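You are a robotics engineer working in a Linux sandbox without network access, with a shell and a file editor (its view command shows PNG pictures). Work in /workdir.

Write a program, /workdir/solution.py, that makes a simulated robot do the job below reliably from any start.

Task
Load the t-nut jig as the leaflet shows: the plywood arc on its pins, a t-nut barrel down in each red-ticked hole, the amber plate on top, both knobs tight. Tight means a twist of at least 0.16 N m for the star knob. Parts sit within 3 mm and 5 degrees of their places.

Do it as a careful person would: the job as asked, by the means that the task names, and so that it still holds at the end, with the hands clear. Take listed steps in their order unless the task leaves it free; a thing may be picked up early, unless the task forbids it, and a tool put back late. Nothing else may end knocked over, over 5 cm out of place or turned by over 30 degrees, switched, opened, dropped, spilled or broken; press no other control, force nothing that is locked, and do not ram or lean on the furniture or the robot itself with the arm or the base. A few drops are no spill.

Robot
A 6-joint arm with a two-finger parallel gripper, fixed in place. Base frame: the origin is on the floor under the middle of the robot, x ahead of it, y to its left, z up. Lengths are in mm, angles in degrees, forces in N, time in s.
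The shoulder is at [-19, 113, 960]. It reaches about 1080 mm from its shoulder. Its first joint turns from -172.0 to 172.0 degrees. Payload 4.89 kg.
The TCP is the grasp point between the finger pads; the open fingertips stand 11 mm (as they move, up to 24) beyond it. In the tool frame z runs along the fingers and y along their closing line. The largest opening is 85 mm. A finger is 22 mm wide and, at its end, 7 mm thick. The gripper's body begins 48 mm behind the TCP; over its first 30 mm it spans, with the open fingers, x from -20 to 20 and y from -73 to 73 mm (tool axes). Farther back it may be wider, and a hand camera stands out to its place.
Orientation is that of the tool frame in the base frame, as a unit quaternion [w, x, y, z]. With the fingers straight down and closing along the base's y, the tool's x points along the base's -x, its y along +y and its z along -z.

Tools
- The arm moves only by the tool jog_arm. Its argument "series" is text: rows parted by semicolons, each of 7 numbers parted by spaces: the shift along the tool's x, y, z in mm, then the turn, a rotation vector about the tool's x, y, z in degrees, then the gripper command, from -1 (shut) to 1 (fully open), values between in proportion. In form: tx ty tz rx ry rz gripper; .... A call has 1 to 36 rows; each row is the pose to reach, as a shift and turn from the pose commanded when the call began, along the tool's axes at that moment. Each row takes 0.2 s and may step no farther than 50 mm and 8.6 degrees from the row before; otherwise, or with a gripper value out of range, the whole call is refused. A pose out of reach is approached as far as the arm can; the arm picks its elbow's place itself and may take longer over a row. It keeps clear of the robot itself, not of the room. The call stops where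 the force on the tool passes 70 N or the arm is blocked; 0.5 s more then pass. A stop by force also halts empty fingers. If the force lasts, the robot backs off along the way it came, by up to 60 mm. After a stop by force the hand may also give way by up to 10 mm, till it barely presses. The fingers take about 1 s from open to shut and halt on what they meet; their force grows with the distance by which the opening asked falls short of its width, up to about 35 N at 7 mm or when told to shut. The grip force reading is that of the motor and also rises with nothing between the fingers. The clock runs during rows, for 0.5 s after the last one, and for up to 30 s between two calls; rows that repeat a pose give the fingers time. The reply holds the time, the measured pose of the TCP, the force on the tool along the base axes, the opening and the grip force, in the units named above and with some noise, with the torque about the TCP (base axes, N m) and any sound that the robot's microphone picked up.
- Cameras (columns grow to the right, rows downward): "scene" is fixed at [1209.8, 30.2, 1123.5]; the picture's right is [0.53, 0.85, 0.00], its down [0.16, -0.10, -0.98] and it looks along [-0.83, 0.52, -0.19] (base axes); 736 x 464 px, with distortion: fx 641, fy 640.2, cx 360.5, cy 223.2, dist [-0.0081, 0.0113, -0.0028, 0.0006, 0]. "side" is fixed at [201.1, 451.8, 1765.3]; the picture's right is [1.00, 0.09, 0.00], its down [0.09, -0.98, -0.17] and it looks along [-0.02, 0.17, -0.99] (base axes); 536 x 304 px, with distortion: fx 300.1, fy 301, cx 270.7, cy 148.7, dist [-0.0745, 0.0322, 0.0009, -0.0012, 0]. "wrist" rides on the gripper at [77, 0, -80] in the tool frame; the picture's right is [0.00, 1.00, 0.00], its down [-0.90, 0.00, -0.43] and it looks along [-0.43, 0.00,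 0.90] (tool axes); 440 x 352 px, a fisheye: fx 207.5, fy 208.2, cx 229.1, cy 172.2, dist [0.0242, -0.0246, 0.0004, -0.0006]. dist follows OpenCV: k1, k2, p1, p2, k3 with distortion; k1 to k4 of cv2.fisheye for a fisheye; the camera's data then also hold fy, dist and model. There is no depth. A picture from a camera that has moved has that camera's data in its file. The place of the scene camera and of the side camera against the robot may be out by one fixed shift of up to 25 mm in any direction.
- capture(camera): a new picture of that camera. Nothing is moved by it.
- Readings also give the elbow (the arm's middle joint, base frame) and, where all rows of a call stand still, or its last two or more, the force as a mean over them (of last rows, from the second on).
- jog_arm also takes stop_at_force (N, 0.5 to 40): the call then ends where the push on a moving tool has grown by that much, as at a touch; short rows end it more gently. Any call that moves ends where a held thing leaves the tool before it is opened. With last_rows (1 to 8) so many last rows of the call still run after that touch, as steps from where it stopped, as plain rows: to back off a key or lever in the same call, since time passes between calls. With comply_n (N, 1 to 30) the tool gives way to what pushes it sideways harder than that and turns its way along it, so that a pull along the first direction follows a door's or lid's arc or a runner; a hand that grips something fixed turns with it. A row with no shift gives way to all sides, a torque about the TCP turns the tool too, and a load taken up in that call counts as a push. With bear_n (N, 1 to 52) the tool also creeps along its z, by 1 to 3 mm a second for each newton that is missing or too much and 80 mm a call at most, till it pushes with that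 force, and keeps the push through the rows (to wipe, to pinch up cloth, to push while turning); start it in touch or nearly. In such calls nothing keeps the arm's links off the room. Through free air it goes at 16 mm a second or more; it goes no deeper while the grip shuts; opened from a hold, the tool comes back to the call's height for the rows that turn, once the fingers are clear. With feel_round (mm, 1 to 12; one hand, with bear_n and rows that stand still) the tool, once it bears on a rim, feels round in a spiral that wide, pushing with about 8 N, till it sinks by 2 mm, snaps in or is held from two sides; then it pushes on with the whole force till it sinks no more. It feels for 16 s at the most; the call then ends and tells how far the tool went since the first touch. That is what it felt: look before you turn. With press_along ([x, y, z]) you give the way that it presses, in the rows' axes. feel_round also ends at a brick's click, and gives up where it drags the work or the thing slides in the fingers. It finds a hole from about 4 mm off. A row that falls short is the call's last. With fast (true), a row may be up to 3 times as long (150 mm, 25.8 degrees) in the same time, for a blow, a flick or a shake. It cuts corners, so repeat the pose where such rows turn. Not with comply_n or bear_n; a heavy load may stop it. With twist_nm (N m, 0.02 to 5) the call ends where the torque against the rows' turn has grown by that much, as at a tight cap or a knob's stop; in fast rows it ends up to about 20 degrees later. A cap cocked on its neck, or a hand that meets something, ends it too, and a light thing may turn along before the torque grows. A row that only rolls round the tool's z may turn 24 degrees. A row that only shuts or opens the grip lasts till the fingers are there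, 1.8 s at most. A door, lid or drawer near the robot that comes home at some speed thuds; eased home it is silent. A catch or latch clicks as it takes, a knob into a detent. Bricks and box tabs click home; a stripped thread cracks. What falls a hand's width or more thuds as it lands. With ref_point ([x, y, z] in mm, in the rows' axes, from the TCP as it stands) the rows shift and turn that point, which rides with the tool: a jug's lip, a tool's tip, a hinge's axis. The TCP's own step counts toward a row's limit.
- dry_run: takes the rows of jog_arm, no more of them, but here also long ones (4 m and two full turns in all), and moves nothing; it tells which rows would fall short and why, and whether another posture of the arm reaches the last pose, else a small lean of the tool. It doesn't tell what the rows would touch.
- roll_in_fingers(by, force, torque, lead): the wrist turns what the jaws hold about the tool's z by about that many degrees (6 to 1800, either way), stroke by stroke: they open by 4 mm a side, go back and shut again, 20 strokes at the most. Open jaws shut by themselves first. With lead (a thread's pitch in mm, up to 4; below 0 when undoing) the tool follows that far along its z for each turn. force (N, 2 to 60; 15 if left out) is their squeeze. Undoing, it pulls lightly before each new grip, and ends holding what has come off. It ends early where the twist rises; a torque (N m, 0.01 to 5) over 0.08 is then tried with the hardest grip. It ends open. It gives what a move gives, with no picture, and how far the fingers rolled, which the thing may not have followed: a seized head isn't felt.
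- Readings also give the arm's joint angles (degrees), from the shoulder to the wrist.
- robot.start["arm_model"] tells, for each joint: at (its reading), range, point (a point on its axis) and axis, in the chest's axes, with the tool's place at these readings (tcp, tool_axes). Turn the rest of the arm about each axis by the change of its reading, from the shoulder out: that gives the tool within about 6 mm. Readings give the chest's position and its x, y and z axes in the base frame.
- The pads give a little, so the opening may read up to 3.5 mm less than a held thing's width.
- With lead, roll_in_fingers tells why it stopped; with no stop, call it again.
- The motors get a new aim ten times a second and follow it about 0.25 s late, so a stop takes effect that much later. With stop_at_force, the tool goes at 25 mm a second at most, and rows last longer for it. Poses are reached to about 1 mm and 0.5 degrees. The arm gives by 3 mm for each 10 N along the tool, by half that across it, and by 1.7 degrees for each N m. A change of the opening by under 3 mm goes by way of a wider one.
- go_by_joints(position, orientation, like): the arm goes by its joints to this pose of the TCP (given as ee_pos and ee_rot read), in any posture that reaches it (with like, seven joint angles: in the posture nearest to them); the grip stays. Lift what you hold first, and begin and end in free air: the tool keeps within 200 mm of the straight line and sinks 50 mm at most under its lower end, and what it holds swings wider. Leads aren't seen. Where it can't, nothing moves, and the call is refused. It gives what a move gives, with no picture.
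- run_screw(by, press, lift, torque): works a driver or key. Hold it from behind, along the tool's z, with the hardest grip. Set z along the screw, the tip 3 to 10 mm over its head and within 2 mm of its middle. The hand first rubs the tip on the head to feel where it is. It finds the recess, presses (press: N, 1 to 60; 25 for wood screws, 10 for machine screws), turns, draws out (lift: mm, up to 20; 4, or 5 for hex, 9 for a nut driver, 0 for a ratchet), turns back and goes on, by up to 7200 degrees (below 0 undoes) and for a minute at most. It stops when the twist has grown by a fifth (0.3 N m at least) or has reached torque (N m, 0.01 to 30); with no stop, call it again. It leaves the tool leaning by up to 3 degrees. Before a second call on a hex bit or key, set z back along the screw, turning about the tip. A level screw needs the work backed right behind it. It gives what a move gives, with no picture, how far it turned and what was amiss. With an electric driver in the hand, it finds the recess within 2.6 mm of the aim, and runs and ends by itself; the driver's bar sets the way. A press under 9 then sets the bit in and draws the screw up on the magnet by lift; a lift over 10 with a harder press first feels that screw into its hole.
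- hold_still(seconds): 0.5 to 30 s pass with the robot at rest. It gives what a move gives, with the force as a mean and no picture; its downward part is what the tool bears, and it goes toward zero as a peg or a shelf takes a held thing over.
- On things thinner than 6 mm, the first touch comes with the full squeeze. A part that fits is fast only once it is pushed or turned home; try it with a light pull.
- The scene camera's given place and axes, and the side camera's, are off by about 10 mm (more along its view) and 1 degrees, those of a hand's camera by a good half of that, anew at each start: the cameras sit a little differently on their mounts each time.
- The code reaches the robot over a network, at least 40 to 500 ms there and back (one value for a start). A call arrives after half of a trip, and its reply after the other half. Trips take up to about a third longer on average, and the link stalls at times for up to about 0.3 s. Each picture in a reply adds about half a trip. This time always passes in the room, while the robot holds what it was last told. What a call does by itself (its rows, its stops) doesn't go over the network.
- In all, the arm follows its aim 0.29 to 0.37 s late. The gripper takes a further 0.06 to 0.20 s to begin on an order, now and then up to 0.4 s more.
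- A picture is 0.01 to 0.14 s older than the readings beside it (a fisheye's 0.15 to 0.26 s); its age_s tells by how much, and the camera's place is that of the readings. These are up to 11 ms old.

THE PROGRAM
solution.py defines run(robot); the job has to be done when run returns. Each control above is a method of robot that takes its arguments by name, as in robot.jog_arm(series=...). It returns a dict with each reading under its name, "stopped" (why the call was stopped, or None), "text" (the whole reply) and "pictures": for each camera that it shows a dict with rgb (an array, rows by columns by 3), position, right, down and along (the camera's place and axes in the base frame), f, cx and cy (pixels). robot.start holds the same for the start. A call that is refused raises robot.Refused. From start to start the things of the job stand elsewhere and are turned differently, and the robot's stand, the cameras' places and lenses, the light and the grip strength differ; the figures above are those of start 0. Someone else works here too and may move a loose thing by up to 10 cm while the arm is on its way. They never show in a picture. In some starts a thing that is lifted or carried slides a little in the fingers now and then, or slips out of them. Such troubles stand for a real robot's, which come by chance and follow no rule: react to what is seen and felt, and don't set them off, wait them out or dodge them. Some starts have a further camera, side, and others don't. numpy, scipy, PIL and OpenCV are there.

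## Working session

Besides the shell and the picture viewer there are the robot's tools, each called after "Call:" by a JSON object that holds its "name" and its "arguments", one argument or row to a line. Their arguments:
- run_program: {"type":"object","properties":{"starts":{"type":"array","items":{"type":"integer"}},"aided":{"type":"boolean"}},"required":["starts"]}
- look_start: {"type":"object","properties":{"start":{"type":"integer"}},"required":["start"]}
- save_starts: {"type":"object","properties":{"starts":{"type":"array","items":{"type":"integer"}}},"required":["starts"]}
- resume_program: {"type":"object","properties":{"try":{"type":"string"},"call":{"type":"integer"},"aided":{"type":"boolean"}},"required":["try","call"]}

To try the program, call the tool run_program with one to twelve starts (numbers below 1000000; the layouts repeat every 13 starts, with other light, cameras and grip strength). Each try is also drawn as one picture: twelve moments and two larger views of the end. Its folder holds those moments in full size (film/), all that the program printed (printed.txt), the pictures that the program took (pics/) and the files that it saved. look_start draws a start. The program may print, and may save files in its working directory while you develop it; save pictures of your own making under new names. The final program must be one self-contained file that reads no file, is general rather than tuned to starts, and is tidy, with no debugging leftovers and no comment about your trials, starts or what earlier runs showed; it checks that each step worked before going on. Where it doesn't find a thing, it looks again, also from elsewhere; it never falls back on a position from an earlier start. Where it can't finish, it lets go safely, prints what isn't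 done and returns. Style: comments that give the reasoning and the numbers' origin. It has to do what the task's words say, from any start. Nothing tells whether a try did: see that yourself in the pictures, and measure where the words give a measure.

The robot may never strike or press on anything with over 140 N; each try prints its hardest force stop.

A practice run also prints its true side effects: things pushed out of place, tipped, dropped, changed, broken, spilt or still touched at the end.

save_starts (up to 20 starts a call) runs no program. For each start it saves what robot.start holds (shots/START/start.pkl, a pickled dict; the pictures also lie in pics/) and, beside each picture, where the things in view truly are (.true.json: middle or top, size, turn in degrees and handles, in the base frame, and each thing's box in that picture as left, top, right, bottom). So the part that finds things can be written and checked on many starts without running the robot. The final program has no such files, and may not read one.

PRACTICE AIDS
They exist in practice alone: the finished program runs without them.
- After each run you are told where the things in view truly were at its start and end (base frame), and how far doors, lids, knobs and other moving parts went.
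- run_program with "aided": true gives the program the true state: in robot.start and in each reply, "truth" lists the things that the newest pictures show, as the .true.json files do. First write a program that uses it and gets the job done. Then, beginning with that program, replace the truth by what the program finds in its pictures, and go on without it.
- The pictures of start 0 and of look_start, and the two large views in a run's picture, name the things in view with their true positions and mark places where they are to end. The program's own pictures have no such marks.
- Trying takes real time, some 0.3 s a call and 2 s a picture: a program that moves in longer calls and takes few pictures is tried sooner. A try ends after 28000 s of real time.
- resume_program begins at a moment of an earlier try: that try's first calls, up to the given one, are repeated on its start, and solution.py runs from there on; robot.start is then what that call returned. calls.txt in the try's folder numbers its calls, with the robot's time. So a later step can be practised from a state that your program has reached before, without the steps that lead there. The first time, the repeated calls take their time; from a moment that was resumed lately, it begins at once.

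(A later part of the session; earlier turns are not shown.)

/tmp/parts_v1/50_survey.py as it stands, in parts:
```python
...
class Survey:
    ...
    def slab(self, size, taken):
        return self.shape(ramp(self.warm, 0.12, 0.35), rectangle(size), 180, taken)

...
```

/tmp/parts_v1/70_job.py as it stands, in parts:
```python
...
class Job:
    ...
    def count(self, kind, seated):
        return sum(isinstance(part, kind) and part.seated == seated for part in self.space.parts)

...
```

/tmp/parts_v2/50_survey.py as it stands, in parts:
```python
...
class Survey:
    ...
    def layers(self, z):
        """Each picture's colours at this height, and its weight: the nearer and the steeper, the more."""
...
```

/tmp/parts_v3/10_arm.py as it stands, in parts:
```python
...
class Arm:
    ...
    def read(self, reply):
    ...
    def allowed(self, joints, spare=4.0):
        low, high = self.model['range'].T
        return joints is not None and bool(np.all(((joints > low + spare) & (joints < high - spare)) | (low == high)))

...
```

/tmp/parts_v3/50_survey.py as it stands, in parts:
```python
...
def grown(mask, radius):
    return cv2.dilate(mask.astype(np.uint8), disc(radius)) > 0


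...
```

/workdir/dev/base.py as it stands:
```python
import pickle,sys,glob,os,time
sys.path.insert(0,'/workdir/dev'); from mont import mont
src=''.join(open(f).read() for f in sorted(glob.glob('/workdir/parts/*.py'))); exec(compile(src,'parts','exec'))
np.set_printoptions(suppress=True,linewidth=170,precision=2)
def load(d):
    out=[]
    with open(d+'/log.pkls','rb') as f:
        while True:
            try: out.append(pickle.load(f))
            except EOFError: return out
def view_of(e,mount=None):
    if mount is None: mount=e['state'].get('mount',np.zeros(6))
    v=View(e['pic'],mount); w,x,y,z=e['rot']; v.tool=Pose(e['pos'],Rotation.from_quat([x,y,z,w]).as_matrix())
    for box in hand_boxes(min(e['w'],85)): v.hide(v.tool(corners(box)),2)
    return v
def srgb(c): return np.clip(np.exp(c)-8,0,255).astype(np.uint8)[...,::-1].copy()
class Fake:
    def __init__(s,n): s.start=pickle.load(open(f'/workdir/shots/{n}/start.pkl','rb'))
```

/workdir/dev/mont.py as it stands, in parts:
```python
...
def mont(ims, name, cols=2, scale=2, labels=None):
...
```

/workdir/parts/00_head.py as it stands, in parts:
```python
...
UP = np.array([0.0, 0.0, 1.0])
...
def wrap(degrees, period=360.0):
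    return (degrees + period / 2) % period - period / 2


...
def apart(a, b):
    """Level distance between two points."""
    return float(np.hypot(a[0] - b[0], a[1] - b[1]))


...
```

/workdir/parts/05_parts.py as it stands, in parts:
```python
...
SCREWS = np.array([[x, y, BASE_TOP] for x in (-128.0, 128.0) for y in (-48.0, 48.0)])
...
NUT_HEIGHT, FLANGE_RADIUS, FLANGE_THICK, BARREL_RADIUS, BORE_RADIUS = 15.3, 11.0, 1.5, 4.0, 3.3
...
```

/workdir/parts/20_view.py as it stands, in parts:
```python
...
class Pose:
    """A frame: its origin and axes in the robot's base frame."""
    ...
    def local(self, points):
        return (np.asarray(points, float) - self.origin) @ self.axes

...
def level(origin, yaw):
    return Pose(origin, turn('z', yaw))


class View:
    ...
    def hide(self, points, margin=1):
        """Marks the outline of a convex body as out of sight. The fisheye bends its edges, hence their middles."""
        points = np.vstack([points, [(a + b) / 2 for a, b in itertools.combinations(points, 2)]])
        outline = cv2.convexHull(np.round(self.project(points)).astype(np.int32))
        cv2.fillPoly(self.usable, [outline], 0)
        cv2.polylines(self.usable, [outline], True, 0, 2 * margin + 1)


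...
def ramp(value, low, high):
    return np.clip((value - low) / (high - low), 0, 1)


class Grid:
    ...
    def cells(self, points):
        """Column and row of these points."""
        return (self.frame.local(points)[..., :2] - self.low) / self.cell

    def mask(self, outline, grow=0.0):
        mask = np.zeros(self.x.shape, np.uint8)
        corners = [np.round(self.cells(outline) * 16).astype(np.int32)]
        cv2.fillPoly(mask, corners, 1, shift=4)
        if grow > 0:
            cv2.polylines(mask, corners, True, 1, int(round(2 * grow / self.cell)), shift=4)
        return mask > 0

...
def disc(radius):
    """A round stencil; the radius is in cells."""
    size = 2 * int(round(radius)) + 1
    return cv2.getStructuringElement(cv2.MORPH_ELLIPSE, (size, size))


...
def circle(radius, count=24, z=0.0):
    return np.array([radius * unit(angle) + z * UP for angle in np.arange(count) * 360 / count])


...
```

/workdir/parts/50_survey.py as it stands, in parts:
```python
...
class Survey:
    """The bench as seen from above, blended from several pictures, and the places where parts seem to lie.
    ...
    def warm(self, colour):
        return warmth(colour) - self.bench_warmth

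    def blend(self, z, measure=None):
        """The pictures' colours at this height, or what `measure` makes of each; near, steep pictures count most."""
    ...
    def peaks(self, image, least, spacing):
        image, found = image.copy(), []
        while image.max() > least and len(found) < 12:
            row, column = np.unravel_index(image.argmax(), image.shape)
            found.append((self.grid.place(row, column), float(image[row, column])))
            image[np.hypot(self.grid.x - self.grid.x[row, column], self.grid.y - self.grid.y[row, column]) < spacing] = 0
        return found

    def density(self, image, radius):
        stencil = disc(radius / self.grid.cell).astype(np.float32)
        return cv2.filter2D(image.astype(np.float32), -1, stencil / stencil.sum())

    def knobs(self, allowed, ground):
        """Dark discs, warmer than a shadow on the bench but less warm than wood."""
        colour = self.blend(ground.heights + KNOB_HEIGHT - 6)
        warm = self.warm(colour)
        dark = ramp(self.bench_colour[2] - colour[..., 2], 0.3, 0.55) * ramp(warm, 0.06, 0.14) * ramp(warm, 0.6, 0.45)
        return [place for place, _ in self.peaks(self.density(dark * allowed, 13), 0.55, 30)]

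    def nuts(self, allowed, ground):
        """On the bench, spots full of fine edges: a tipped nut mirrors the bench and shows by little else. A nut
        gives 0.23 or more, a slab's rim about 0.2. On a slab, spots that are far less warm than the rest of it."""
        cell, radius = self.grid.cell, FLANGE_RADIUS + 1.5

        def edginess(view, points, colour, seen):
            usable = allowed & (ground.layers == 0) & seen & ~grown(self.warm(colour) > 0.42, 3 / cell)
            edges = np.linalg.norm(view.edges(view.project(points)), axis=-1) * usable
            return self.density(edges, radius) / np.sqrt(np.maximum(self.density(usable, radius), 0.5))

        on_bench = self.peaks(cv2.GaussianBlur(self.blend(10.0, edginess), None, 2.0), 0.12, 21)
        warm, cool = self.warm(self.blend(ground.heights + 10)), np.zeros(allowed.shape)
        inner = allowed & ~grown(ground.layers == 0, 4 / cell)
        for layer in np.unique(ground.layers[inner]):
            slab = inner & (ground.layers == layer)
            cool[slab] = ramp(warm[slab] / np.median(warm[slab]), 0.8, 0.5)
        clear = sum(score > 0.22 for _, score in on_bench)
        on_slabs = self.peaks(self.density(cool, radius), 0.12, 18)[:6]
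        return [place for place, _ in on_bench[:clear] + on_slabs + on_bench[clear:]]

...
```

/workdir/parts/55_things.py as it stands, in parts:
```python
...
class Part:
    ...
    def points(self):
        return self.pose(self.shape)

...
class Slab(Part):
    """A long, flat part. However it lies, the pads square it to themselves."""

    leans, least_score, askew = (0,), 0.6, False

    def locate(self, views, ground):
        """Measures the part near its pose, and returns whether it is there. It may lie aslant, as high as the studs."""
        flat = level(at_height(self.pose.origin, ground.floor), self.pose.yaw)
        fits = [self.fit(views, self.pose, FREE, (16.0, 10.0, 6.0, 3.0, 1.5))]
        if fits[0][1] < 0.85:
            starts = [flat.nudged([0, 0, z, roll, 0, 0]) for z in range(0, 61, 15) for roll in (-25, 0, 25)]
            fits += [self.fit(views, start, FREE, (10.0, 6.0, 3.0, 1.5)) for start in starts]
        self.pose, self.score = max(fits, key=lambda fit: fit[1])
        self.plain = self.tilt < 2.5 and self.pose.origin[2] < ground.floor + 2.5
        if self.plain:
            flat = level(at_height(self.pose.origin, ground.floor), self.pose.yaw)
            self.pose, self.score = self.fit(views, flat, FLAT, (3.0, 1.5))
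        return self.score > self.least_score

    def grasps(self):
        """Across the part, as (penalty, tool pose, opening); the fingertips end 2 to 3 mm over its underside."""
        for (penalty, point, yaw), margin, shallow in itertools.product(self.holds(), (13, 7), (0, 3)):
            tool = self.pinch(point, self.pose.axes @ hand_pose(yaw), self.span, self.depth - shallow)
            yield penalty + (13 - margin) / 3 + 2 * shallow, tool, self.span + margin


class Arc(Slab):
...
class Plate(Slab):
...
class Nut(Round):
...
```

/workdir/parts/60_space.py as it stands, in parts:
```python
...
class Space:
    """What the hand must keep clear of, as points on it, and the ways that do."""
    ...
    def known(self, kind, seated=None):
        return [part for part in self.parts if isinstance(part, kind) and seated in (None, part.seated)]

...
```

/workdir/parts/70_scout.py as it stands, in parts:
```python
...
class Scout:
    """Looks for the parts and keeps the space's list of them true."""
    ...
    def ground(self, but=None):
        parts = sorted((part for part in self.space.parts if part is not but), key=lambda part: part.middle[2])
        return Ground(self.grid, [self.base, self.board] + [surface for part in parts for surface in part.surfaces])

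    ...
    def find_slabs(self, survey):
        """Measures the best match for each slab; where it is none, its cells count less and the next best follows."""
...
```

```bash
cd /workdir; sed -i 's/leans, least_score, askew = (0,), 0.6, False/leans, least_score, askew = (0,), 0.52, False/' parts/55_things.py
cat > dev/f3.py <<'EOF'
# offline: candidate search on all logged surveys of runs; slabs and seated parts come from the truth
exec(open('/workdir/dev/base.py').read())
class A: pass
for d in sys.argv[1:]:
    L=load(d); jig=level(*L[-1]['state']['jig']); EE=[e for e in L if e['tag'].endswith(('survey','take_stock'))]
    space=Space(None,jig); sc=Scout(None,jig,space); last=None
    for k in range(len(EE)//8):
        E=EE[8*k:8*k+8]; T=list({tuple(t['centre']):t for e in E for t in e['truth']}.values())
        key=sorted(tuple(np.round(np.array(t['centre'])/4)) for t in T)
        if key==last: continue
        last=key
        V=[view_of(e) for e in E]; space.parts=[]
        tt=lambda n:[t for t in T if n in t['name']]
        arc=tt('plywood arc')[0]; seated=apart(arc['centre'],jig((0,12,0)))<8 and arc['tilt']<2
        loose=[]
        if seated:
            p=Arc(Pose(jig(18*UP),jig.axes)); p.seated=True; space.parts.append(p)
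        for t in tt('long t-nut'):
            if seated and abs(t['centre'][2]-774.5)<1.6 and t['tilt']<5:
                p=Nut(level(np.array(t['centre'])-7.65*UP,0)); p.seated=True; space.parts.append(p)
            else: loose.append(t)
        pl=tt('amber')[0]
        if apart(pl['centre'],jig((0,12,0)))<4 and pl['tilt']<2 and pl['centre'][2]<790:
            p=Plate(Pose(jig((0,12,41.6)),jig.axes)); p.seated=True; space.parts.append(p)
        for v,steel in itertools.product(V,space.posts+[n.points[::4] for n in space.known(Nut)]): v.hide(steel)
        S=Survey(V,jig); msg=[]
        def measure(slab):
            t=tt('plywood arc' if isinstance(slab,Arc) else 'amber')[0]; e=apart(slab.middle,t['centre']); dy=wrap(slab.pose.yaw-t['yaw'],180)
            msg.append('%s e%.0f/%.0f'%(type(slab).__name__,e,dy))
            if e<25 and abs(dy)<12: return True
            space.parts.remove(slab); return False
        sc.measure=measure; sc.find_slabs(S)
        g=sc.ground(); allowed=sc.open_bench.copy()
        for s in jig(SCREWS): allowed&=~sc.grid.mask(s+circle(7.))
        for p in space.known(Round): allowed&=~sc.grid.mask(p.middle+circle(11))
        K=S.knobs(allowed,g)
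        for t in tt('star knob'): allowed&=~sc.grid.mask(np.array(t['centre'])+circle(27.5))
        N=S.nuts(allowed,g)
        def rank(P,t):
            dd=[apart(p,t['centre']) for p in P]; i=int(np.argmin(dd)) if dd else -1
            return '%s%d/%.0f'%('J' if t['centre'][2]>757 else '',i,dd[i] if dd else 999)
        print(d[-7:],k,*msg,'| K',len(K),*[rank(K,t) for t in tt('star knob')],'| N',len(N),*[rank(N,t) for t in loose],flush=True)
EOF
(python3 dev/f3.py runs/016_start{14,15,16,17} > /tmp/a.txt 2>&1 &  python3 dev/f3.py runs/016_start{18,19,20,27} > /tmp/b.txt 2>&1; wait); cat /tmp/a.txt /tmp/b.txt
```

```text
start14 0 Arc e3/-2 Plate e3/-0 | K 4 0/1 1/1 | N 18 4/0 5/1 3/4 0/6 2/1 1/1
start14 1 Arc e2/-0 Plate e3/-0 | K 9 1/1 0/1 | N 18 5/1 1/1 0/3 4/6 2/1 3/2
start14 2 Arc e0/-0 Plate e3/-0 | K 12 0/1 1/1 | N 18 4/0 0/3 2/3 3/6 5/1 1/1
start14 4 Arc e1/-0 Plate e3/-0 | K 8 1/0 0/1 | N 18 3/0 J5/1 0/1 4/6 2/1 1/1
start14 5 Arc e1/-0 Plate e3/-0 | K 5 0/1 1/1 | N 18 2/1 J7/2 0/1 1/6 3/1 J8/17
start14 8 Arc e1/-0 Plate e3/-0 | K 8 0/1 1/1 | N 18 J5/4 J4/2 J4/27 J5/25 J0/31 J3/28
start15 0 Arc e1/-1 Plate e3/-1 | K 7 0/1 1/2 | N 18 1/1 3/1 4/1 5/4 2/3 0/2
start15 1 Arc e1/1 Plate e3/-1 | K 6 1/1 0/0 | N 18 1/1 4/1 2/1 5/4 3/1 0/1
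start15 2 Arc e4/-0 Plate e3/-1 | K 7 0/2 1/0 | N 18 1/1 4/1 3/1 5/4 2/1 0/2
start15 3 Arc e0/-0 Plate e3/-1 | K 6 0/2 1/2 | N 18 2/1 4/1 1/2 5/4 3/1 0/2
start15 4 Arc e0/-0 Plate e3/-1 | K 8 0/1 1/0 | N 14 J6/28 2/5 1/2 J6/2 0/2 J8/3
start15 5 Arc e0/-0 Plate e3/-1 | K 7 0/2 1/2 | N 14 J5/27 1/5 J7/7 J5/2 0/4 J7/33
start15 6 Arc e202/-3 Arc e26/12 Arc e135/-3 | K 11 1/2 J0/3 | N 11 J1/67 J2/52 J2/94 J10/66 J2/35 J10/86
start16 0 Arc e2/-1 Plate e3/-0 | K 11 0/1 1/2 | N 18 1/2 4/1 0/3 3/1 5/1 2/2
start16 1 Arc e1/-1 Plate e3/-0 | K 9 1/1 0/2 | N 18 1/2 4/1 0/2 2/1 5/1 3/3
start16 2 Arc e0/-0 Plate e3/-0 | K 12 0/1 1/2 | N 18 2/1 J5/1 0/3 J5/28 3/5 1/3
start16 3 Arc e0/-0 Plate e3/-0 | K 12 0/1 1/2 | N 17 0/1 J5/1 J1/25 J5/28 7/5 J1/2
start16 5 Arc e0/-0 Plate e3/-0 | K 9 0/1 1/1 | N 18 0/1 J4/1 J7/3 J4/28 8/5 1/2
start16 7 Arc e0/-0 Plate e1/2 | K 12 1/1 0/1 | N 14 J10/103 J10/90 J10/64 J10/73 J9/88 J10/40
start17 0 Arc e4/1 Plate e2/1 | K 12 0/1 1/1 | N 18 4/4 1/2 3/1 5/5 0/3 2/3
start17 1 Arc e5/1 Plate e2/1 | K 10 1/1 0/1 | N 18 4/2 3/2 2/1 5/5 0/3 1/4
start17 2 Arc e0/0 Plate e2/1 | K 10 0/1 1/1 | N 18 4/2 3/1 0/6 5/4 1/2 2/4
start17 3 Arc e0/0 Plate e2/1 | K 9 0/1 1/1 | N 18 4/4 1/2 0/6 5/7 2/3 3/4
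start17 4 Arc e0/0 Plate e2/1 | K 12 0/1 1/1 | N 18 2/2 1/5 0/6 J11/63 J8/35 J8/43
start17 5 Arc e0/0 Plate e2/1 | K 9 0/1 1/1 | N 18 1/2 0/3 J13/41 J13/63 J8/34 J8/41
start17 6 Arc e0/0 Plate e0/2 | K 8 0/1 1/1 | N 18 J0/32 J0/40 J4/25 J4/5 J5/27 J5/4
start17 9 Arc e217/9 Arc e46/-6 Arc e447/0 | K 10 1/1 J0/0 | N 18 J1/36 J1/46 J5/5 J5/31 J6/64 J5/64
start18 0 Arc e3/2 Plate e1/-1 | K 7 1/1 0/1 | N 18 1/1 3/1 0/2 5/1 2/1 4/1
start18 1 Arc e4/-2 Plate e1/-1 | K 6 0/2 1/1 | N 18 16/53 3/1 0/1 10/6 1/1 2/1
start18 2 Arc e0/-0 Plate e1/-1 | K 6 0/1 1/3 | N 18 5/3 3/1 0/2 4/2 2/1 1/1
start18 3 Arc e0/-0 Plate e1/-1 | K 6 0/1 1/1 | N 18 J4/48 J5/25 0/2 J16/51 J4/3 J5/1
start18 4 Arc e0/-0 Plate e1/-1 | K 7 0/1 1/1 | N 18 J0/48 J4/25 J1/28 J4/65 J0/3 J4/1
start19 0 Arc e3/1 Plate e2/-1 | K 8 1/2 0/2 | N 18 3/1 4/1 1/1 2/2 0/1 5/1
start19 1 Arc e2/-1 Plate e2/-1 | K 6 0/0 1/2 | N 18 1/1 3/1 4/1 0/2 5/3 2/2
start19 2 Arc e1/-0 Plate e2/-1 | K 9 0/1 1/2 | N 18 4/1 5/1 3/1 2/2 0/0 1/2
start19 3 Arc e1/-0 Plate e2/-0 | K 6 0/2 1/2 | N 14 J1/3 J1/66 J1/28 J1/50 J4/40 J4/30
start19 4 Arc e209/-6 Plate e6/-0 Arc e6/6 | K 12 0/0 1/2 | N 17 J2/37 J0/5 J2/45 J0/27 J5/18 J5/39
start19 5 Arc e184/-6 Arc e24/-3 | K 10 1/1 0/2 | N 13 J6/60 J5/7 J5/61 J5/32 J4/35 J4/28
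start20 0 Arc e3/-2 Plate e2/1 | K 9 1/1 0/2 | N 18 2/2 4/1 5/3 1/3 0/2 3/4
start20 1 Arc e1/-0 Plate e2/1 | K 11 0/1 1/2 | N 18 1/3 3/2 5/5 0/3 2/2 4/3
start20 2 Arc e1/-0 Plate e2/1 | K 9 0/1 1/1 | N 18 1/2 2/1 J3/27 0/3 J3/2 J3/53
start20 4 Arc e1/-0 Plate e2/1 | K 11 0/1 1/2 | N 18 0/2 2/1 J3/27 1/1 J3/3 J3/55
start20 5 Arc e1/-0 Plate e2/1 | K 11 1/1 0/1 | N 18 0/2 J14/34 J2/27 1/3 J2/2 J2/57
start20 6 Arc e1/-0 Plate e2/1 | K 9 1/1 0/2 | N 18 1/2 J8/26 J7/1 0/1 J3/3 J3/56
start20 7 Arc e1/-0 Plate e2/1 | K 10 0/1 1/1 | N 18 2/2 1/1 J8/2 0/2 J5/2 J5/60
start20 8 Arc e1/-0 Plate e2/1 | K 11 1/1 0/2 | N 18 1/2 2/1 J4/27 0/2 J4/3 J4/58
start27 0 Arc e4/-2 Plate e2/0 | K 6 1/1 0/2 | N 18 3/1 4/4 5/5 2/5 1/1 0/3
start27 1 Arc e1/1 Plate e2/0 | K 10 1/1 0/2 | N 18 2/2 4/2 3/2 5/5 0/0 1/3
start27 2 Arc e4/0 Plate e2/0 | K 11 1/1 0/2 | N 18 5/1 3/2 1/2 4/5 2/1 0/3
start27 3 Arc e1/0 Plate e2/0 | K 6 1/1 0/2 | N 18 0/4 J6/1 J8/4 2/5 1/0 J6/27
start27 4 Arc e1/0 Plate e2/0 | K 10 1/1 0/2 | N 16 0/4 J2/1 J7/4 J6/11 1/0 J2/27
start27 5 Arc e1/0 Plate e2/0 | K 6 0/1 1/2 | N 10 J2/29 J1/1 J4/2 J5/11 J4/25 J1/27
```

```bash
cd /workdir; sed -i "s/apart(arc\['centre'\],jig((0,12,0)))<8/apart(arc['centre'],Arc(Pose(jig(18*UP),jig.axes)).middle)<8/" dev/f3.py; sed -i "s/for k in range(len(EE)\/\/8):/for k in range(1,len(EE)\/\/8):/" dev/f3.py
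(python3 dev/f3.py runs/016_start{14,15,16,17} > /tmp/a.txt 2>&1 &  python3 dev/f3.py runs/016_start{18,19,20,27} > /tmp/b.txt 2>&1; wait); cat /tmp/a.txt /tmp/b.txt
```

```text
start14 1 Arc e404/66 Plate e3/-0 Arc e254/-6 Arc e12/-9 | K 9 1/1 0/1 | N 18 5/1 1/1 0/3 4/6 2/1 3/2
start14 2 Arc e0/-0 Plate e3/-0 | K 12 0/1 1/1 | N 18 4/0 0/3 2/3 3/6 5/1 1/1
start14 4 Plate e3/-0 | K 8 1/0 0/1 | N 18 3/0 J5/1 0/1 4/6 2/1 1/1
start14 5 Plate e3/-0 | K 5 0/1 1/1 | N 18 2/1 0/1 1/6 3/1 J7/6
start14 8 Plate e3/-0 | K 8 0/1 1/1 | N 18 J2/12
start15 1 Arc e8/-2 Plate e3/-1 | K 6 1/1 0/0 | N 18 1/1 4/1 2/1 5/4 3/1 0/1
start15 2 Arc e4/-0 Plate e3/-1 | K 7 0/2 1/0 | N 18 1/1 4/1 3/1 5/4 2/1 0/2
start15 3 Plate e3/-1 | K 6 0/2 1/2 | N 18 2/1 4/1 1/2 5/4 3/1 0/2
start15 4 Plate e3/-1 | K 8 0/1 1/0 | N 15 2/5 1/2 0/2
start15 5 Plate e3/-1 | K 7 0/2 1/2 | N 14 1/5 0/4
start15 6 | K 11 1/2 J0/3 | N 11
start16 1 Arc e9/-1 Plate e3/-0 | K 8 1/1 0/2 | N 18 1/1 4/1 0/2 2/1 5/1 3/3
start16 2 Plate e3/-0 | K 12 0/1 1/2 | N 18 2/1 0/3 3/5 1/3
start16 3 Plate e3/-0 | K 12 0/1 1/2 | N 17 0/1 7/5 J1/0
start16 5 Plate e3/-0 | K 9 0/1 1/1 | N 18 0/1 8/5 1/2
start16 7 Plate e1/2 | K 12 1/1 0/1 | N 14
start17 1 Arc e2/-2 Plate e2/1 | K 10 1/1 0/1 | N 18 4/2 3/2 2/1 5/5 0/3 1/4
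start17 2 Plate e2/1 | K 10 0/1 1/1 | N 18 4/2 3/1 0/6 5/4 1/2 2/4
start17 3 Plate e2/1 | K 9 0/1 1/1 | N 18 4/4 1/2 0/6 5/7 2/3 3/4
start17 4 Plate e2/1 | K 12 0/1 1/1 | N 18 2/2 1/5 0/6
start17 5 Plate e2/1 | K 9 0/1 1/1 | N 18 1/2 0/3
start17 6 Plate e0/2 | K 8 0/1 1/1 | N 18
start17 9 | K 10 0/1 J1/0 | N 18
start18 1 Arc e3/1 Plate e1/-1 | K 6 0/2 1/1 | N 18 7/56 3/1 0/1 10/6 1/1 2/1
start18 2 Plate e1/-1 | K 6 0/1 1/3 | N 18 5/3 3/1 0/2 4/2 2/1 1/1
start18 3 Plate e1/-1 | K 6 0/1 1/1 | N 18 0/2 J3/3
start18 4 Plate e1/-1 | K 7 0/1 1/1 | N 18 J0/3
start19 1 Arc e2/-1 Plate e2/-1 | K 6 0/0 1/2 | N 18 1/1 3/1 4/1 0/2 5/3 2/2
start19 2 Plate e2/-1 | K 9 0/1 1/2 | N 16 4/1 5/1 3/1 2/2 0/0 1/2
start19 3 Plate e2/-0 | K 7 0/2 1/2 | N 14
start19 4 Plate e6/-0 | K 12 0/0 1/2 | N 17 J2/42
start19 5 | K 9 1/1 0/2 | N 13
start20 1 Plate e2/1 | K 11 0/1 1/2 | N 17 1/3 3/2 5/5 0/3 2/2 4/3
start20 2 Plate e2/1 | K 9 0/1 1/1 | N 18 1/2 2/1 0/3 J6/58
start20 4 Plate e2/1 | K 11 0/1 1/2 | N 18 0/2 2/1 1/1 J7/61
start20 5 Plate e2/1 | K 11 1/1 0/1 | N 18 0/2 J5/1 1/3 J5/54
start20 6 Plate e2/1 | K 9 1/1 0/2 | N 18 1/2 J5/1 0/1 J5/55
start20 7 Plate e2/1 | K 10 0/1 1/1 | N 18 2/2 1/1 0/2 J8/61
start20 8 Plate e2/1 | K 11 1/1 0/2 | N 18 1/2 2/1 0/2 J6/54
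start27 1 Arc e384/-89 Plate e2/0 Arc e14/-5 | K 10 1/1 0/2 | N 18 2/2 4/2 3/2 5/5 0/0 1/3
start27 2 Arc e4/0 Plate e2/0 | K 11 1/1 0/2 | N 18 5/1 3/2 1/2 4/5 2/1 0/3
start27 3 Plate e2/0 | K 6 1/1 0/2 | N 18 0/4 2/5 1/0
start27 4 Plate e2/0 | K 10 1/1 0/2 | N 16 0/4 J4/5 1/0
start27 5 Plate e2/0 | K 6 0/1 1/2 | N 10 J2/2
```

```bash
cd /workdir; cat > /tmp/m.py <<'EOF'
exec(open('/workdir/dev/base.py').read())
ims=[]
for d in sys.argv[2:]:
    d,_,k=d.partition(':'); k=int(k or 0)
    L=load(d); jig=level(*L[-1]['state']['jig']); E=[e for e in L if e['tag'].endswith(('survey','take_stock'))][8*k:8*k+8]; V=[view_of(e) for e in E]
    T=list({tuple(t['centre']):t for e in E for t in e['truth']}.values()); S=Survey(V,jig)
    im=srgb(S.blend(35.))
    for t in T:
        if 'long t-nut' in t['name']:
            print(d[-7:],np.round(jig.local(t['centre'])),t['tilt'],end='; '); cv2.circle(im,tuple(np.round(S.grid.cells(np.array(t['centre'],float))).astype(int)),11,(0,0,255),1)
    print()
    ims.append(cv2.resize(im[::-1][140:400,130:430].copy(),None,fx=1.6,fy=1.6))
mont(ims,sys.argv[1],3,1.0)
EOF
python3 /tmp/m.py v/a.png runs/016_start20:2 runs/016_start14:8 runs/016_start18:1
```

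```text
start20 [-289.  123.    8.] 0; start20 [-67.  85.   8.] 0; start20 [-56.  14.  34.] 0; start20 [ 12. 113.   8.] 0; start20 [-46.  -9.  34.] 0; start20 [ 4.  8. 40.] 64; 
start14 [ 0. 13. 34.] 0; start14 [-46.  -9.  34.] 0; start14 [-55.  15.  34.] 0; start14 [ 0. 38. 34.] 0; start14 [46. -8. 34.] 0; start14 [-88.   5.  40.] 63; 
start18 [-104.  -71.    8.] 16; start18 [-174. -230.    8.] 0; start18 [-321.  -74.    8.] 0; start18 [-154.  -53.    8.] 0; start18 [-287. -124.    8.] 0; start18 [ -18. -187.    8.] 0; 
```

View /workdir/v/a.png

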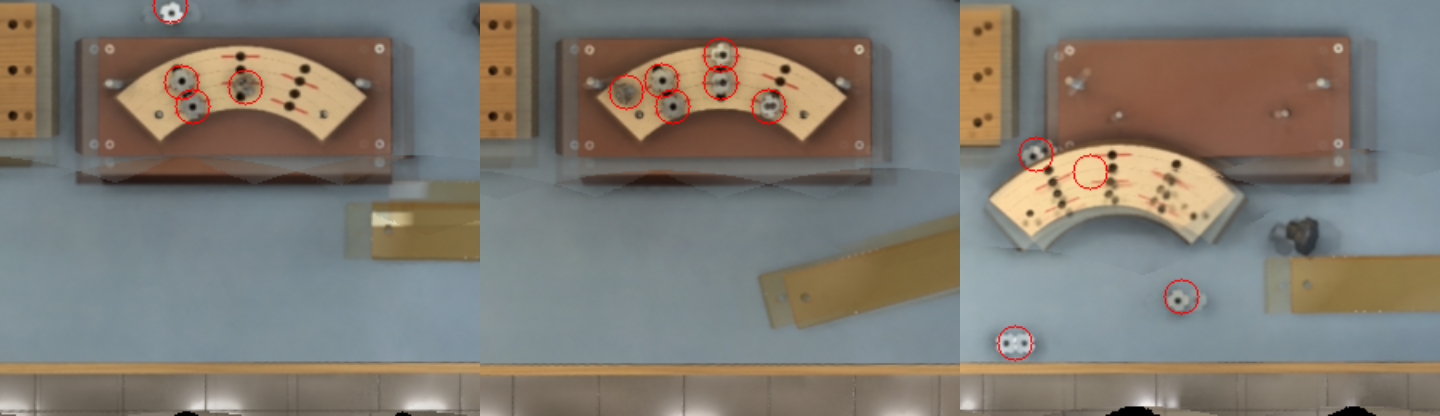

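```bash
cd /workdir; python3 - <<'EOF'
def sub(f,a,b,n=1):
    s=open('/workdir/'+f).read(); assert s.count(a)>=1,(f,a); open('/workdir/'+f,'w').write(s.replace(a,b) if n==0 else s.replace(a,b,n))
f='parts/50_survey.py'
sub(f,"warm, cool = self.warm(self.blend(ground.heights + 10)), np.zeros(allowed.shape)","colour, odd = self.blend(ground.heights + 8), np.zeros(allowed.shape)")
sub(f,"            cool[slab] = ramp(warm[slab] / np.median(warm[slab]), 0.8, 0.5)\n","            odd[slab] = ramp(np.linalg.norm(colour[slab] - np.median(colour[slab], axis=0), axis=1), 0.25, 0.5)\n")
sub(f,"self.peaks(self.density(cool, radius), 0.12, 18)[:6]","self.peaks(self.density(odd, FLANGE_RADIUS - 2), 0.3, 18)[:6]; self.dbg=on_slabs")
sub(f,"On a slab, spots that are far less warm than the rest of it.","On a slab, spots unlike the rest of it in colour.")
s=open('/workdir/dev/f3.py').read()
s=s.replace("for k in range(1,len","for k in range(0,len").replace("*[rank(N,t) for t in loose],flush=True)","*[rank(N,t) for t in loose],'|',*['%.2f%s'%(s,'*' if loose and min(apart(p,t['centre']) for t in loose)<9 else '') for p,s in S.dbg],flush=True)")
open('/workdir/dev/f3.py','w').write(s)
EOF
(python3 dev/f3.py runs/016_start{14,16,19} > /tmp/a.txt 2>&1 &  python3 dev/f3.py runs/016_start{18,20,27} > /tmp/b.txt 2>&1; wait); cat /tmp/a.txt /tmp/b.txt | sed 's/Arc.*| N/N/; s/Plate.*| N/N/'
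```

```text
start14 0 N 18 4/0 5/1 3/4 0/6 2/1 1/1 | 0.86 0.83 0.83 0.72 0.70 0.67
start14 1 N 18 5/1 1/1 0/3 4/6 2/1 3/2 | 0.97 0.93 0.84 0.80 0.76 0.68
start14 2 N 18 4/0 0/3 2/3 3/6 5/1 1/1 | 0.88 0.87 0.81 0.76 0.70 0.70
start14 4 N 18 3/0 J5/2 0/1 4/6 2/1 1/1 | 0.96* 0.93 0.91 0.71 0.67 0.65
start14 5 N 18 2/1 0/1 1/6 3/1 J4/2 | 0.99* 0.96 0.92 0.62 0.62 0.60
start14 8 N 18 J0/4 | 0.99* 0.91 0.89 0.68 0.66 0.62
start16 0 N 18 1/2 4/1 0/3 3/1 5/1 2/2 | 0.93 0.89 0.87 0.84 0.81 0.76
start16 1 N 18 1/2 4/1 0/2 2/1 5/1 3/3 | 0.90 0.89 0.87 0.85 0.82 0.82
start16 2 N 18 2/1 0/3 3/5 1/3 | 0.92 0.91 0.91 0.90 0.86 0.74
start16 3 N 17 0/1 7/5 J4/1 | 0.95 0.91 0.89 0.89* 0.89 0.87
start16 5 N 18 0/1 8/5 1/2 | 0.93 0.93 0.92 0.89 0.86 0.76
start16 7 N 14 | 0.98 0.98 0.98 0.97 0.94 0.92
start19 0 N 18 3/1 4/1 1/1 2/2 0/1 5/1 | 0.90 0.82 0.77 0.69 0.67 0.67
start19 1 N 18 1/1 3/1 4/1 0/2 5/3 2/2 | 0.90 0.82 0.78 0.74 0.72 0.72
start19 2 N 18 4/1 5/1 3/1 2/2 0/0 1/2 | 0.93 0.90 0.58 0.57 0.56 0.54
start19 3 N 14 | 0.92 0.90 0.87 0.76 0.59 0.56
start19 4 N 17 J2/41 | 1.00 1.00 1.00 0.98 0.97 0.96
start19 5 | K 9 1/1 0/2 | N 13 | 0.92 0.91 0.90 0.89 0.89 0.73
start18 0 N 18 1/1 3/1 0/2 5/1 2/1 4/1 | 0.88 0.77 0.74 0.65 0.65 0.64
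start18 1 N 18 7/45 3/1 0/1 10/6 1/1 2/1 | 0.83 0.79 0.75 0.74 0.66 0.63
start18 2 N 18 5/3 3/1 0/2 4/2 2/1 1/1 | 0.88 0.87 0.58 0.58 0.56 0.54
start18 3 N 18 0/2 J4/11 | 0.88 0.87 0.87 0.79 0.74 0.58
start18 4 N 18 J3/11 | 0.87 0.87 0.84 0.73 0.67 0.59
start20 0 N 18 2/2 4/1 5/3 1/3 0/2 3/4 | 0.95 0.89 0.87 0.81 0.81 0.72
start20 1 N 18 1/3 3/2 5/5 0/3 2/2 4/3 | 0.94 0.93 0.91 0.90 0.61 0.60
start20 2 N 18 1/2 2/1 0/3 J6/5 | 0.96 0.92 0.92 0.79* 0.76 0.67
start20 4 N 18 0/2 2/1 1/1 J7/2 | 0.96 0.94 0.92 0.90 0.87* 0.62
start20 5 N 18 0/2 J7/5 1/3 J6/2 | 0.96 0.93 0.91 0.91 0.88* 0.72*
start20 6 N 18 1/2 J6/5 0/1 J5/3 | 0.97 0.94 0.91 0.87* 0.73* 0.65
start20 7 N 18 2/2 1/1 0/2 J7/4 | 0.97 0.97 0.91 0.89 0.86* 0.60
start20 8 N 18 1/2 2/1 0/2 J6/3 | 0.94 0.93 0.93 0.91* 0.90 0.64
start27 0 N 18 3/1 4/4 5/5 2/5 1/1 0/3 | 0.89 0.83 0.79 0.72 0.68 0.67
start27 1 N 18 2/2 4/2 3/2 5/5 0/0 1/3 | 0.96 0.92 0.83 0.80 0.74 0.59
start27 2 N 18 5/1 3/2 1/2 4/5 2/1 0/3 | 0.90 0.83 0.80 0.68 0.66 0.64
start27 3 N 18 0/4 2/5 1/0 | 0.93 0.90 0.61 0.59 0.57 0.57
start27 4 N 16 0/4 J2/2 1/0 | 0.99* 0.95 0.93 0.59 0.57 0.57
start27 5 N 10 J0/2 | 0.99* 0.94 0.88 0.59 0.55 0.53
```

```bash
cd /workdir; sed -i 's/; self.dbg=on_slabs/; self.dbg=on_slabs; self.dbg2=(colour,odd,inner,ground)/' parts/50_survey.py
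sed -i "s/^        def rank(P,t):/        if any(t['centre'][2]>757 for t in loose) or k==0: DUMP.append((d,k,S.dbg2,[t for t in loose],S.warm(S.dbg2[0])))\n        def rank(P,t):/; s/^class A: pass/DUMP=[]/" dev/f3.py
cat >> dev/f3.py <<'EOF'
sl=np.s_[150:290,170:400]
pickle.dump([(d,k,c[sl],o[sl],i[sl],g.layers[sl],g.heights[sl],w[sl],[g.grid.cells(np.array(t['centre'],float))-[170,150] for t in lo if t['centre'][2]>757]) for d,k,(c,o,i,g),lo,w in DUMP],open('/tmp/dump%s.pkl'%sys.argv[1][-2:],'wb'))
EOF
(python3 dev/f3.py runs/016_start{14,16,19} > /tmp/a.txt 2>&1 &  python3 dev/f3.py runs/016_start{18,20,27} > /tmp/b.txt 2>&1; wait)
cat > /tmp/m2.py <<'EOF'
exec(open('/workdir/dev/base.py').read())
D=pickle.load(open('/tmp/dump14.pkl','rb'))+pickle.load(open('/tmp/dump18.pkl','rb')); ims=[]
for d,k,c,o,i,l,h,w,P in D:
    if (d[-2:],k) in (('14',8),('16',3),('18',4),('20',2),('20',6),('27',5)):
        a=srgb(c); b=np.dstack([(o*255).astype(np.uint8)]*3); b[~i]=(80,0,0)
        ims+= [cv2.resize(x[::-1].copy(),None,fx=1.7,fy=1.7) for x in (a,b)]
mont(ims,'v/a.png',4,1.0)
EOF
python3 /tmp/m2.py
```

```text
(no output)
```

View /workdir/v/a.png

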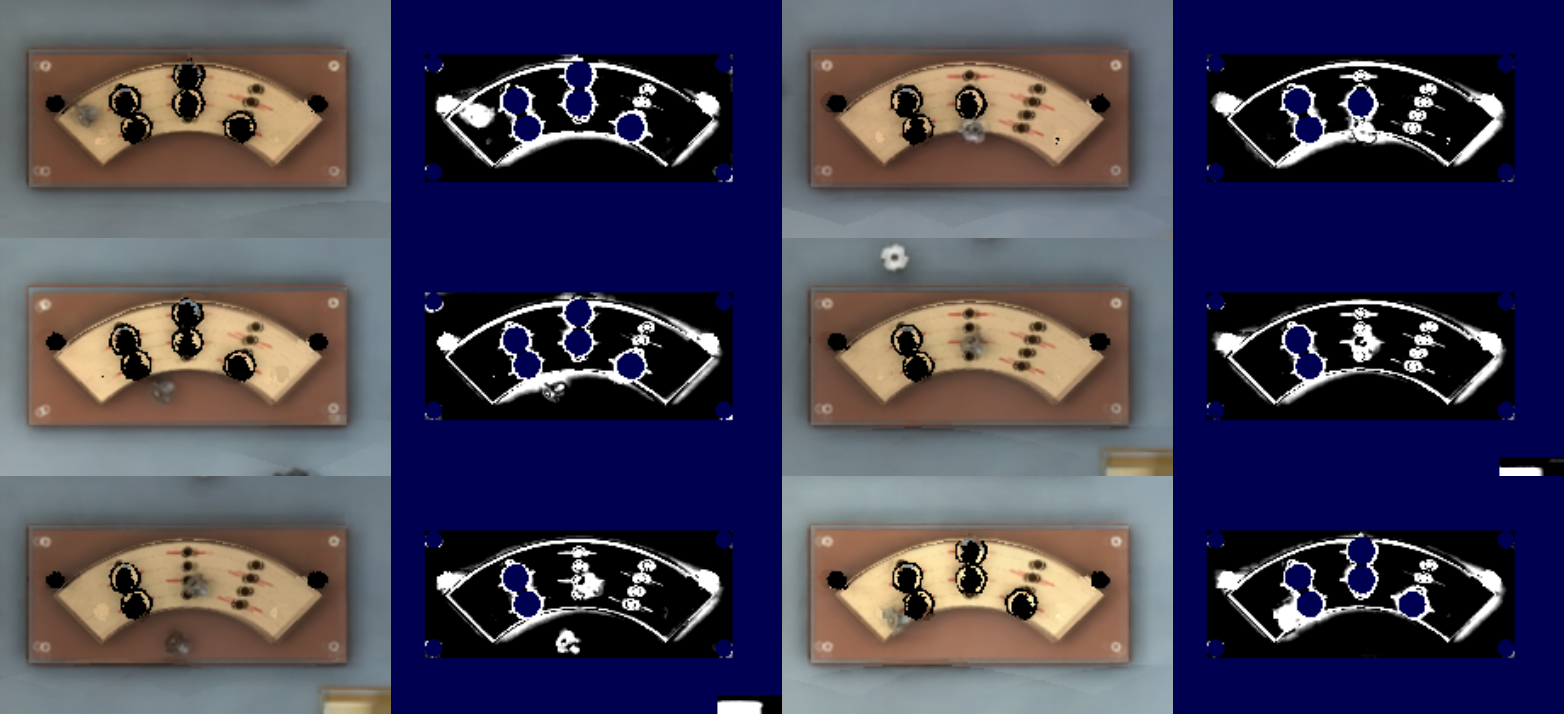

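```bash
cd /workdir; cat > /tmp/m3.py <<'EOF'
exec(open('/workdir/dev/base.py').read())
D=pickle.load(open('/tmp/dump14.pkl','rb'))+pickle.load(open('/tmp/dump18.pkl','rb'))
def dens(im,r): s=disc(r/1.5).astype(np.float32); return cv2.filter2D(im.astype(np.float32),-1,s/s.sum())
def peaks(im,n=8):
    im=im.copy(); yy,xx=np.indices(im.shape); out=[]
    for _ in range(n):
        r,c=np.unravel_index(im.argmax(),im.shape); out.append((np.array([c,r]),im[r,c])); im[np.hypot(yy-r,xx-c)<12]=0
    return out
for name,lo,hi,rad,dark in [('a',.8,.5,12.5,9),('b',.9,.65,9,9),('c',.9,.65,9,.9),('d',.95,.7,9,.9),('e',.85,.6,8,.9),('f',.9,.6,10,.7)]:
    print(name,end=': ')
    for d,k,c,o,i,l,h,w,P in D:
        seen=c.min(axis=-1)>1; odd=np.zeros(o.shape)
        for layer in np.unique(l[i]):
            s=i&(l==layer)&seen
            if s.sum()<100: continue
            odd[s]=ramp(w[s]/np.median(w[s]),lo,hi)*ramp(np.median(c[s].mean(axis=1))-c[s].mean(axis=1),dark,dark-.3)
        pk=peaks(dens(odd,rad))
        dd=[min([np.linalg.norm(p-q)*1.5 for q in P]+[99]) for p,s in pk]
        t=[(j,s,e) for j,((p,s),e) in enumerate(zip(pk,dd)) if e<9]; f=[s for (p,s),e in zip(pk,dd) if e>14]
        print('%s:%d[%s f%.2f]'%(d[-2:],k,' '.join('%d:%.2f/%.0f'%x for x in t) if P else '-',f[0]),end=' ')
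    print('\n')
EOF
python3 /tmp/m3.py
```

```text
a: 14:0[- f0.01] 14:4[0:0.73/1 f0.14] 14:5[0:0.18/5 f0.07] 14:8[0:0.19/7 f0.03] 16:0[- f0.02] 16:3[0:0.60/3 f0.11] 19:0[- f0.02] 19:4[ f0.69] 18:0[- f0.05] 18:3[0:0.47/3 f0.09] 18:4[0:0.51/3 f0.09] 20:0[- f0.50] 20:2[2:0.11/7 f0.37] 20:4[2:0.14/6 f0.40] 20:5[0:0.27/1 2:0.14/7 f0.26] 20:6[1:0.26/1 2:0.15/6 f0.43] 20:7[3:0.11/6 f0.61] 20:8[3:0.12/5 f0.47] 27:0[- f0.01] 27:4[0:0.27/3 f0.09] 27:5[0:0.30/5 f0.06] 

b: 14:0[- f0.07] 14:4[0:0.96/2 f0.17] 14:5[0:0.59/2 f0.06] 14:8[0:0.60/2 f0.05] 16:0[- f0.09] 16:3[0:0.97/3 f0.13] 19:0[- f0.07] 19:4[ f1.00] 18:0[- f0.15] 18:3[0:0.95/1 f0.15] 18:4[0:0.96/1 f0.19] 20:0[- f0.98] 20:2[2:0.33/1 f0.87] 20:4[1:0.44/1 f0.90] 20:5[1:0.68/2 2:0.43/1 f0.69] 20:6[1:0.70/2 2:0.47/1 f0.96] 20:7[2:0.44/1 f1.00] 20:8[2:0.44/1 f0.94] 27:0[- f0.09] 27:4[0:0.61/3 f0.20] 27:5[0:0.68/3 f0.19] 

c: 14:0[- f0.07] 14:4[0:0.96/2 f0.17] 14:5[0:0.57/2 f0.06] 14:8[0:0.58/2 f0.05] 16:0[- f0.09] 16:3[0:0.89/3 f0.13] 19:0[- f0.07] 19:4[ f1.00] 18:0[- f0.15] 18:3[0:0.95/1 f0.15] 18:4[0:0.96/1 f0.19] 20:0[- f0.98] 20:2[2:0.33/1 f0.87] 20:4[1:0.41/1 f0.90] 20:5[1:0.68/2 2:0.41/1 f0.69] 20:6[1:0.70/2 2:0.42/1 f0.96] 20:7[2:0.41/1 f1.00] 20:8[2:0.43/1 f0.94] 27:0[- f0.09] 27:4[0:0.57/3 f0.20] 27:5[0:0.63/3 f0.19] 

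d: 14:0[- f0.18] 14:4[0:0.97/2 f0.25] 14:5[0:0.68/2 f0.12] 14:8[0:0.70/2 f0.14] 16:0[- f0.21] 16:3[0:0.90/3 f0.23] 19:0[- f0.17] 19:4[ f1.00] 18:0[- f0.23] 18:3[0:0.98/3 f0.22] 18:4[0:0.98/2 f0.25] 20:0[- f1.00] 20:2[2:0.39/1 f0.91] 20:4[2:0.50/1 f0.98] 20:5[1:0.79/3 2:0.50/1 f0.86] 20:6[1:0.81/3 2:0.52/1 f1.00] 20:7[2:0.53/1 f1.00] 20:8[1:0.54/1 f0.97] 27:0[- f0.27] 27:4[0:0.68/3 f0.23] 27:5[0:0.73/3 f0.28] 

e: 14:0[- f0.05] 14:4[0:0.93/1 f0.08] 14:5[0:0.58/2 f0.04] 14:8[0:0.60/2 f0.04] 16:0[- f0.07] 16:3[0:0.88/5 f0.24] 19:0[- f0.06] 19:4[ f1.00] 18:0[- f0.15] 18:3[0:0.95/1 f0.11] 18:4[0:0.97/1 f0.16] 20:0[- f0.91] 20:2[1:0.36/1 f0.84] 20:4[1:0.44/1 f0.79] 20:5[0:0.68/3 2:0.45/2 f0.56] 20:6[1:0.69/3 2:0.45/2 f0.85] 20:7[1:0.41/2 f0.98] 20:8[1:0.43/1 f0.94] 27:0[- f0.06] 27:4[0:0.54/1 f0.18] 27:5[0:0.61/1 f0.17] 

f: 14:0[- f0.05] 14:4[0:0.92/1 f0.16] 14:5[0:0.25/2 f0.04] 14:8[0:0.29/2 f0.04] 16:0[- f0.06] 16:3[0:0.75/1 f0.15] 19:0[- f0.06] 19:4[ f0.99] 18:0[- f0.11] 18:3[0:0.79/3 f0.10] 18:4[0:0.80/3 f0.13] 20:0[- f0.86] 20:2[2:0.18/2 f0.66] 20:4[2:0.21/1 f0.75] 20:5[1:0.52/1 2:0.22/1 f0.58] 20:6[1:0.52/1 3:0.22/1 f0.78] 20:7[2:0.24/2 f0.92] 20:8[2:0.24/1 f0.78] 27:0[- f0.06] 27:4[0:0.36/3 f0.12] 27:5[0:0.38/3 f0.11] 
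```

```bash
cd /workdir; python3 - <<'EOF'
s=open('/workdir/parts/50_survey.py').read()
a=s.index("        colour, odd = self.blend("); b=s.index("        clear = sum(")
s=s[:a]+'''        colour, cool = self.blend(ground.heights + 8), np.zeros(allowed.shape)
        inner = allowed & colour.any(axis=-1) & ~grown(ground.layers == 0, 4 / cell)
        for layer in np.unique(ground.layers[inner]):
            slab = inner & (ground.layers == layer)
            warm = self.warm(colour[slab])
            cool[slab] = ramp(warm / max(np.median(warm), 0.1), 0.88, 0.62)
'''+s[b:]
s=s.replace("self.peaks(self.density(odd, FLANGE_RADIUS - 2), 0.3, 18)[:6]; self.dbg=on_slabs; self.dbg2=(colour,odd,inner,ground)","self.peaks(self.density(cool, FLANGE_RADIUS - 2), 0.22, 18)[:5]")
s=s.replace("On a slab, spots unlike the rest of it in colour.","On a slab, spots that are less warm than the rest of it.")
s=s.replace("self.density(dark * allowed, 13)","self.density(dark * allowed * colour.any(axis=-1), 13)")
open('/workdir/parts/50_survey.py','w').write(s)
s=open('/workdir/dev/f3.py').read()
s=s[:s.index("sl=np.s_")]; s='\n'.join(l for l in s.split('\n') if 'DUMP.append' not in l)
s=s.replace(",'|',*['%.2f%s'%(s,'*' if loose and min(apart(p,t['centre']) for t in loose)<9 else '') for p,s in S.dbg]","")
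open('/workdir/dev/f3.py','w').write(s)
EOF
(python3 dev/f3.py runs/016_start{14,15,16,19} > /tmp/a.txt 2>&1 &  python3 dev/f3.py runs/016_start{18,20,27} > /tmp/b.txt 2>&1; wait); cat /tmp/a.txt /tmp/b.txt | grep J
```

```text
start14 4 Plate e3/-0 | K 8 1/0 0/1 | N 14 3/0 J5/1 0/1 4/6 2/1 1/1
start14 5 Plate e3/-0 | K 6 0/1 1/1 | N 14 2/1 0/1 1/6 3/1 J4/2
start14 8 Plate e3/-0 | K 8 0/1 1/1 | N 14 J0/2
start15 6 | K 11 1/2 J0/3 | N 10
start16 3 Plate e3/-0 | K 12 0/1 1/2 | N 16 0/1 6/5 J1/3
start19 4 Plate e6/-0 | K 12 0/0 1/2 | N 16 J1/42
start18 3 Plate e1/-1 | K 6 0/1 1/1 | N 17 0/2 J1/1
start18 4 Plate e1/-1 | K 7 0/1 1/1 | N 17 J0/1
start20 2 Plate e2/1 | K 9 0/1 1/1 | N 15 1/2 2/1 0/3 J5/1
start20 4 Plate e2/1 | K 12 0/1 1/2 | N 15 0/2 2/1 1/1 J4/1
start20 5 Plate e2/1 | K 11 1/1 0/1 | N 16 0/2 J3/2 1/3 J5/2
start20 6 Plate e2/1 | K 9 1/1 0/2 | N 17 1/2 J3/2 0/1 J5/1
start20 7 Plate e2/1 | K 10 0/1 1/1 | N 15 2/2 1/1 0/2 J5/2
start20 8 Plate e2/1 | K 12 1/1 0/2 | N 15 1/2 2/1 0/2 J4/1
start27 4 Plate e2/0 | K 10 1/1 0/2 | N 12 0/4 J2/2 1/0
start27 5 Plate e2/0 | K 6 0/1 1/2 | N 7 J0/3
```

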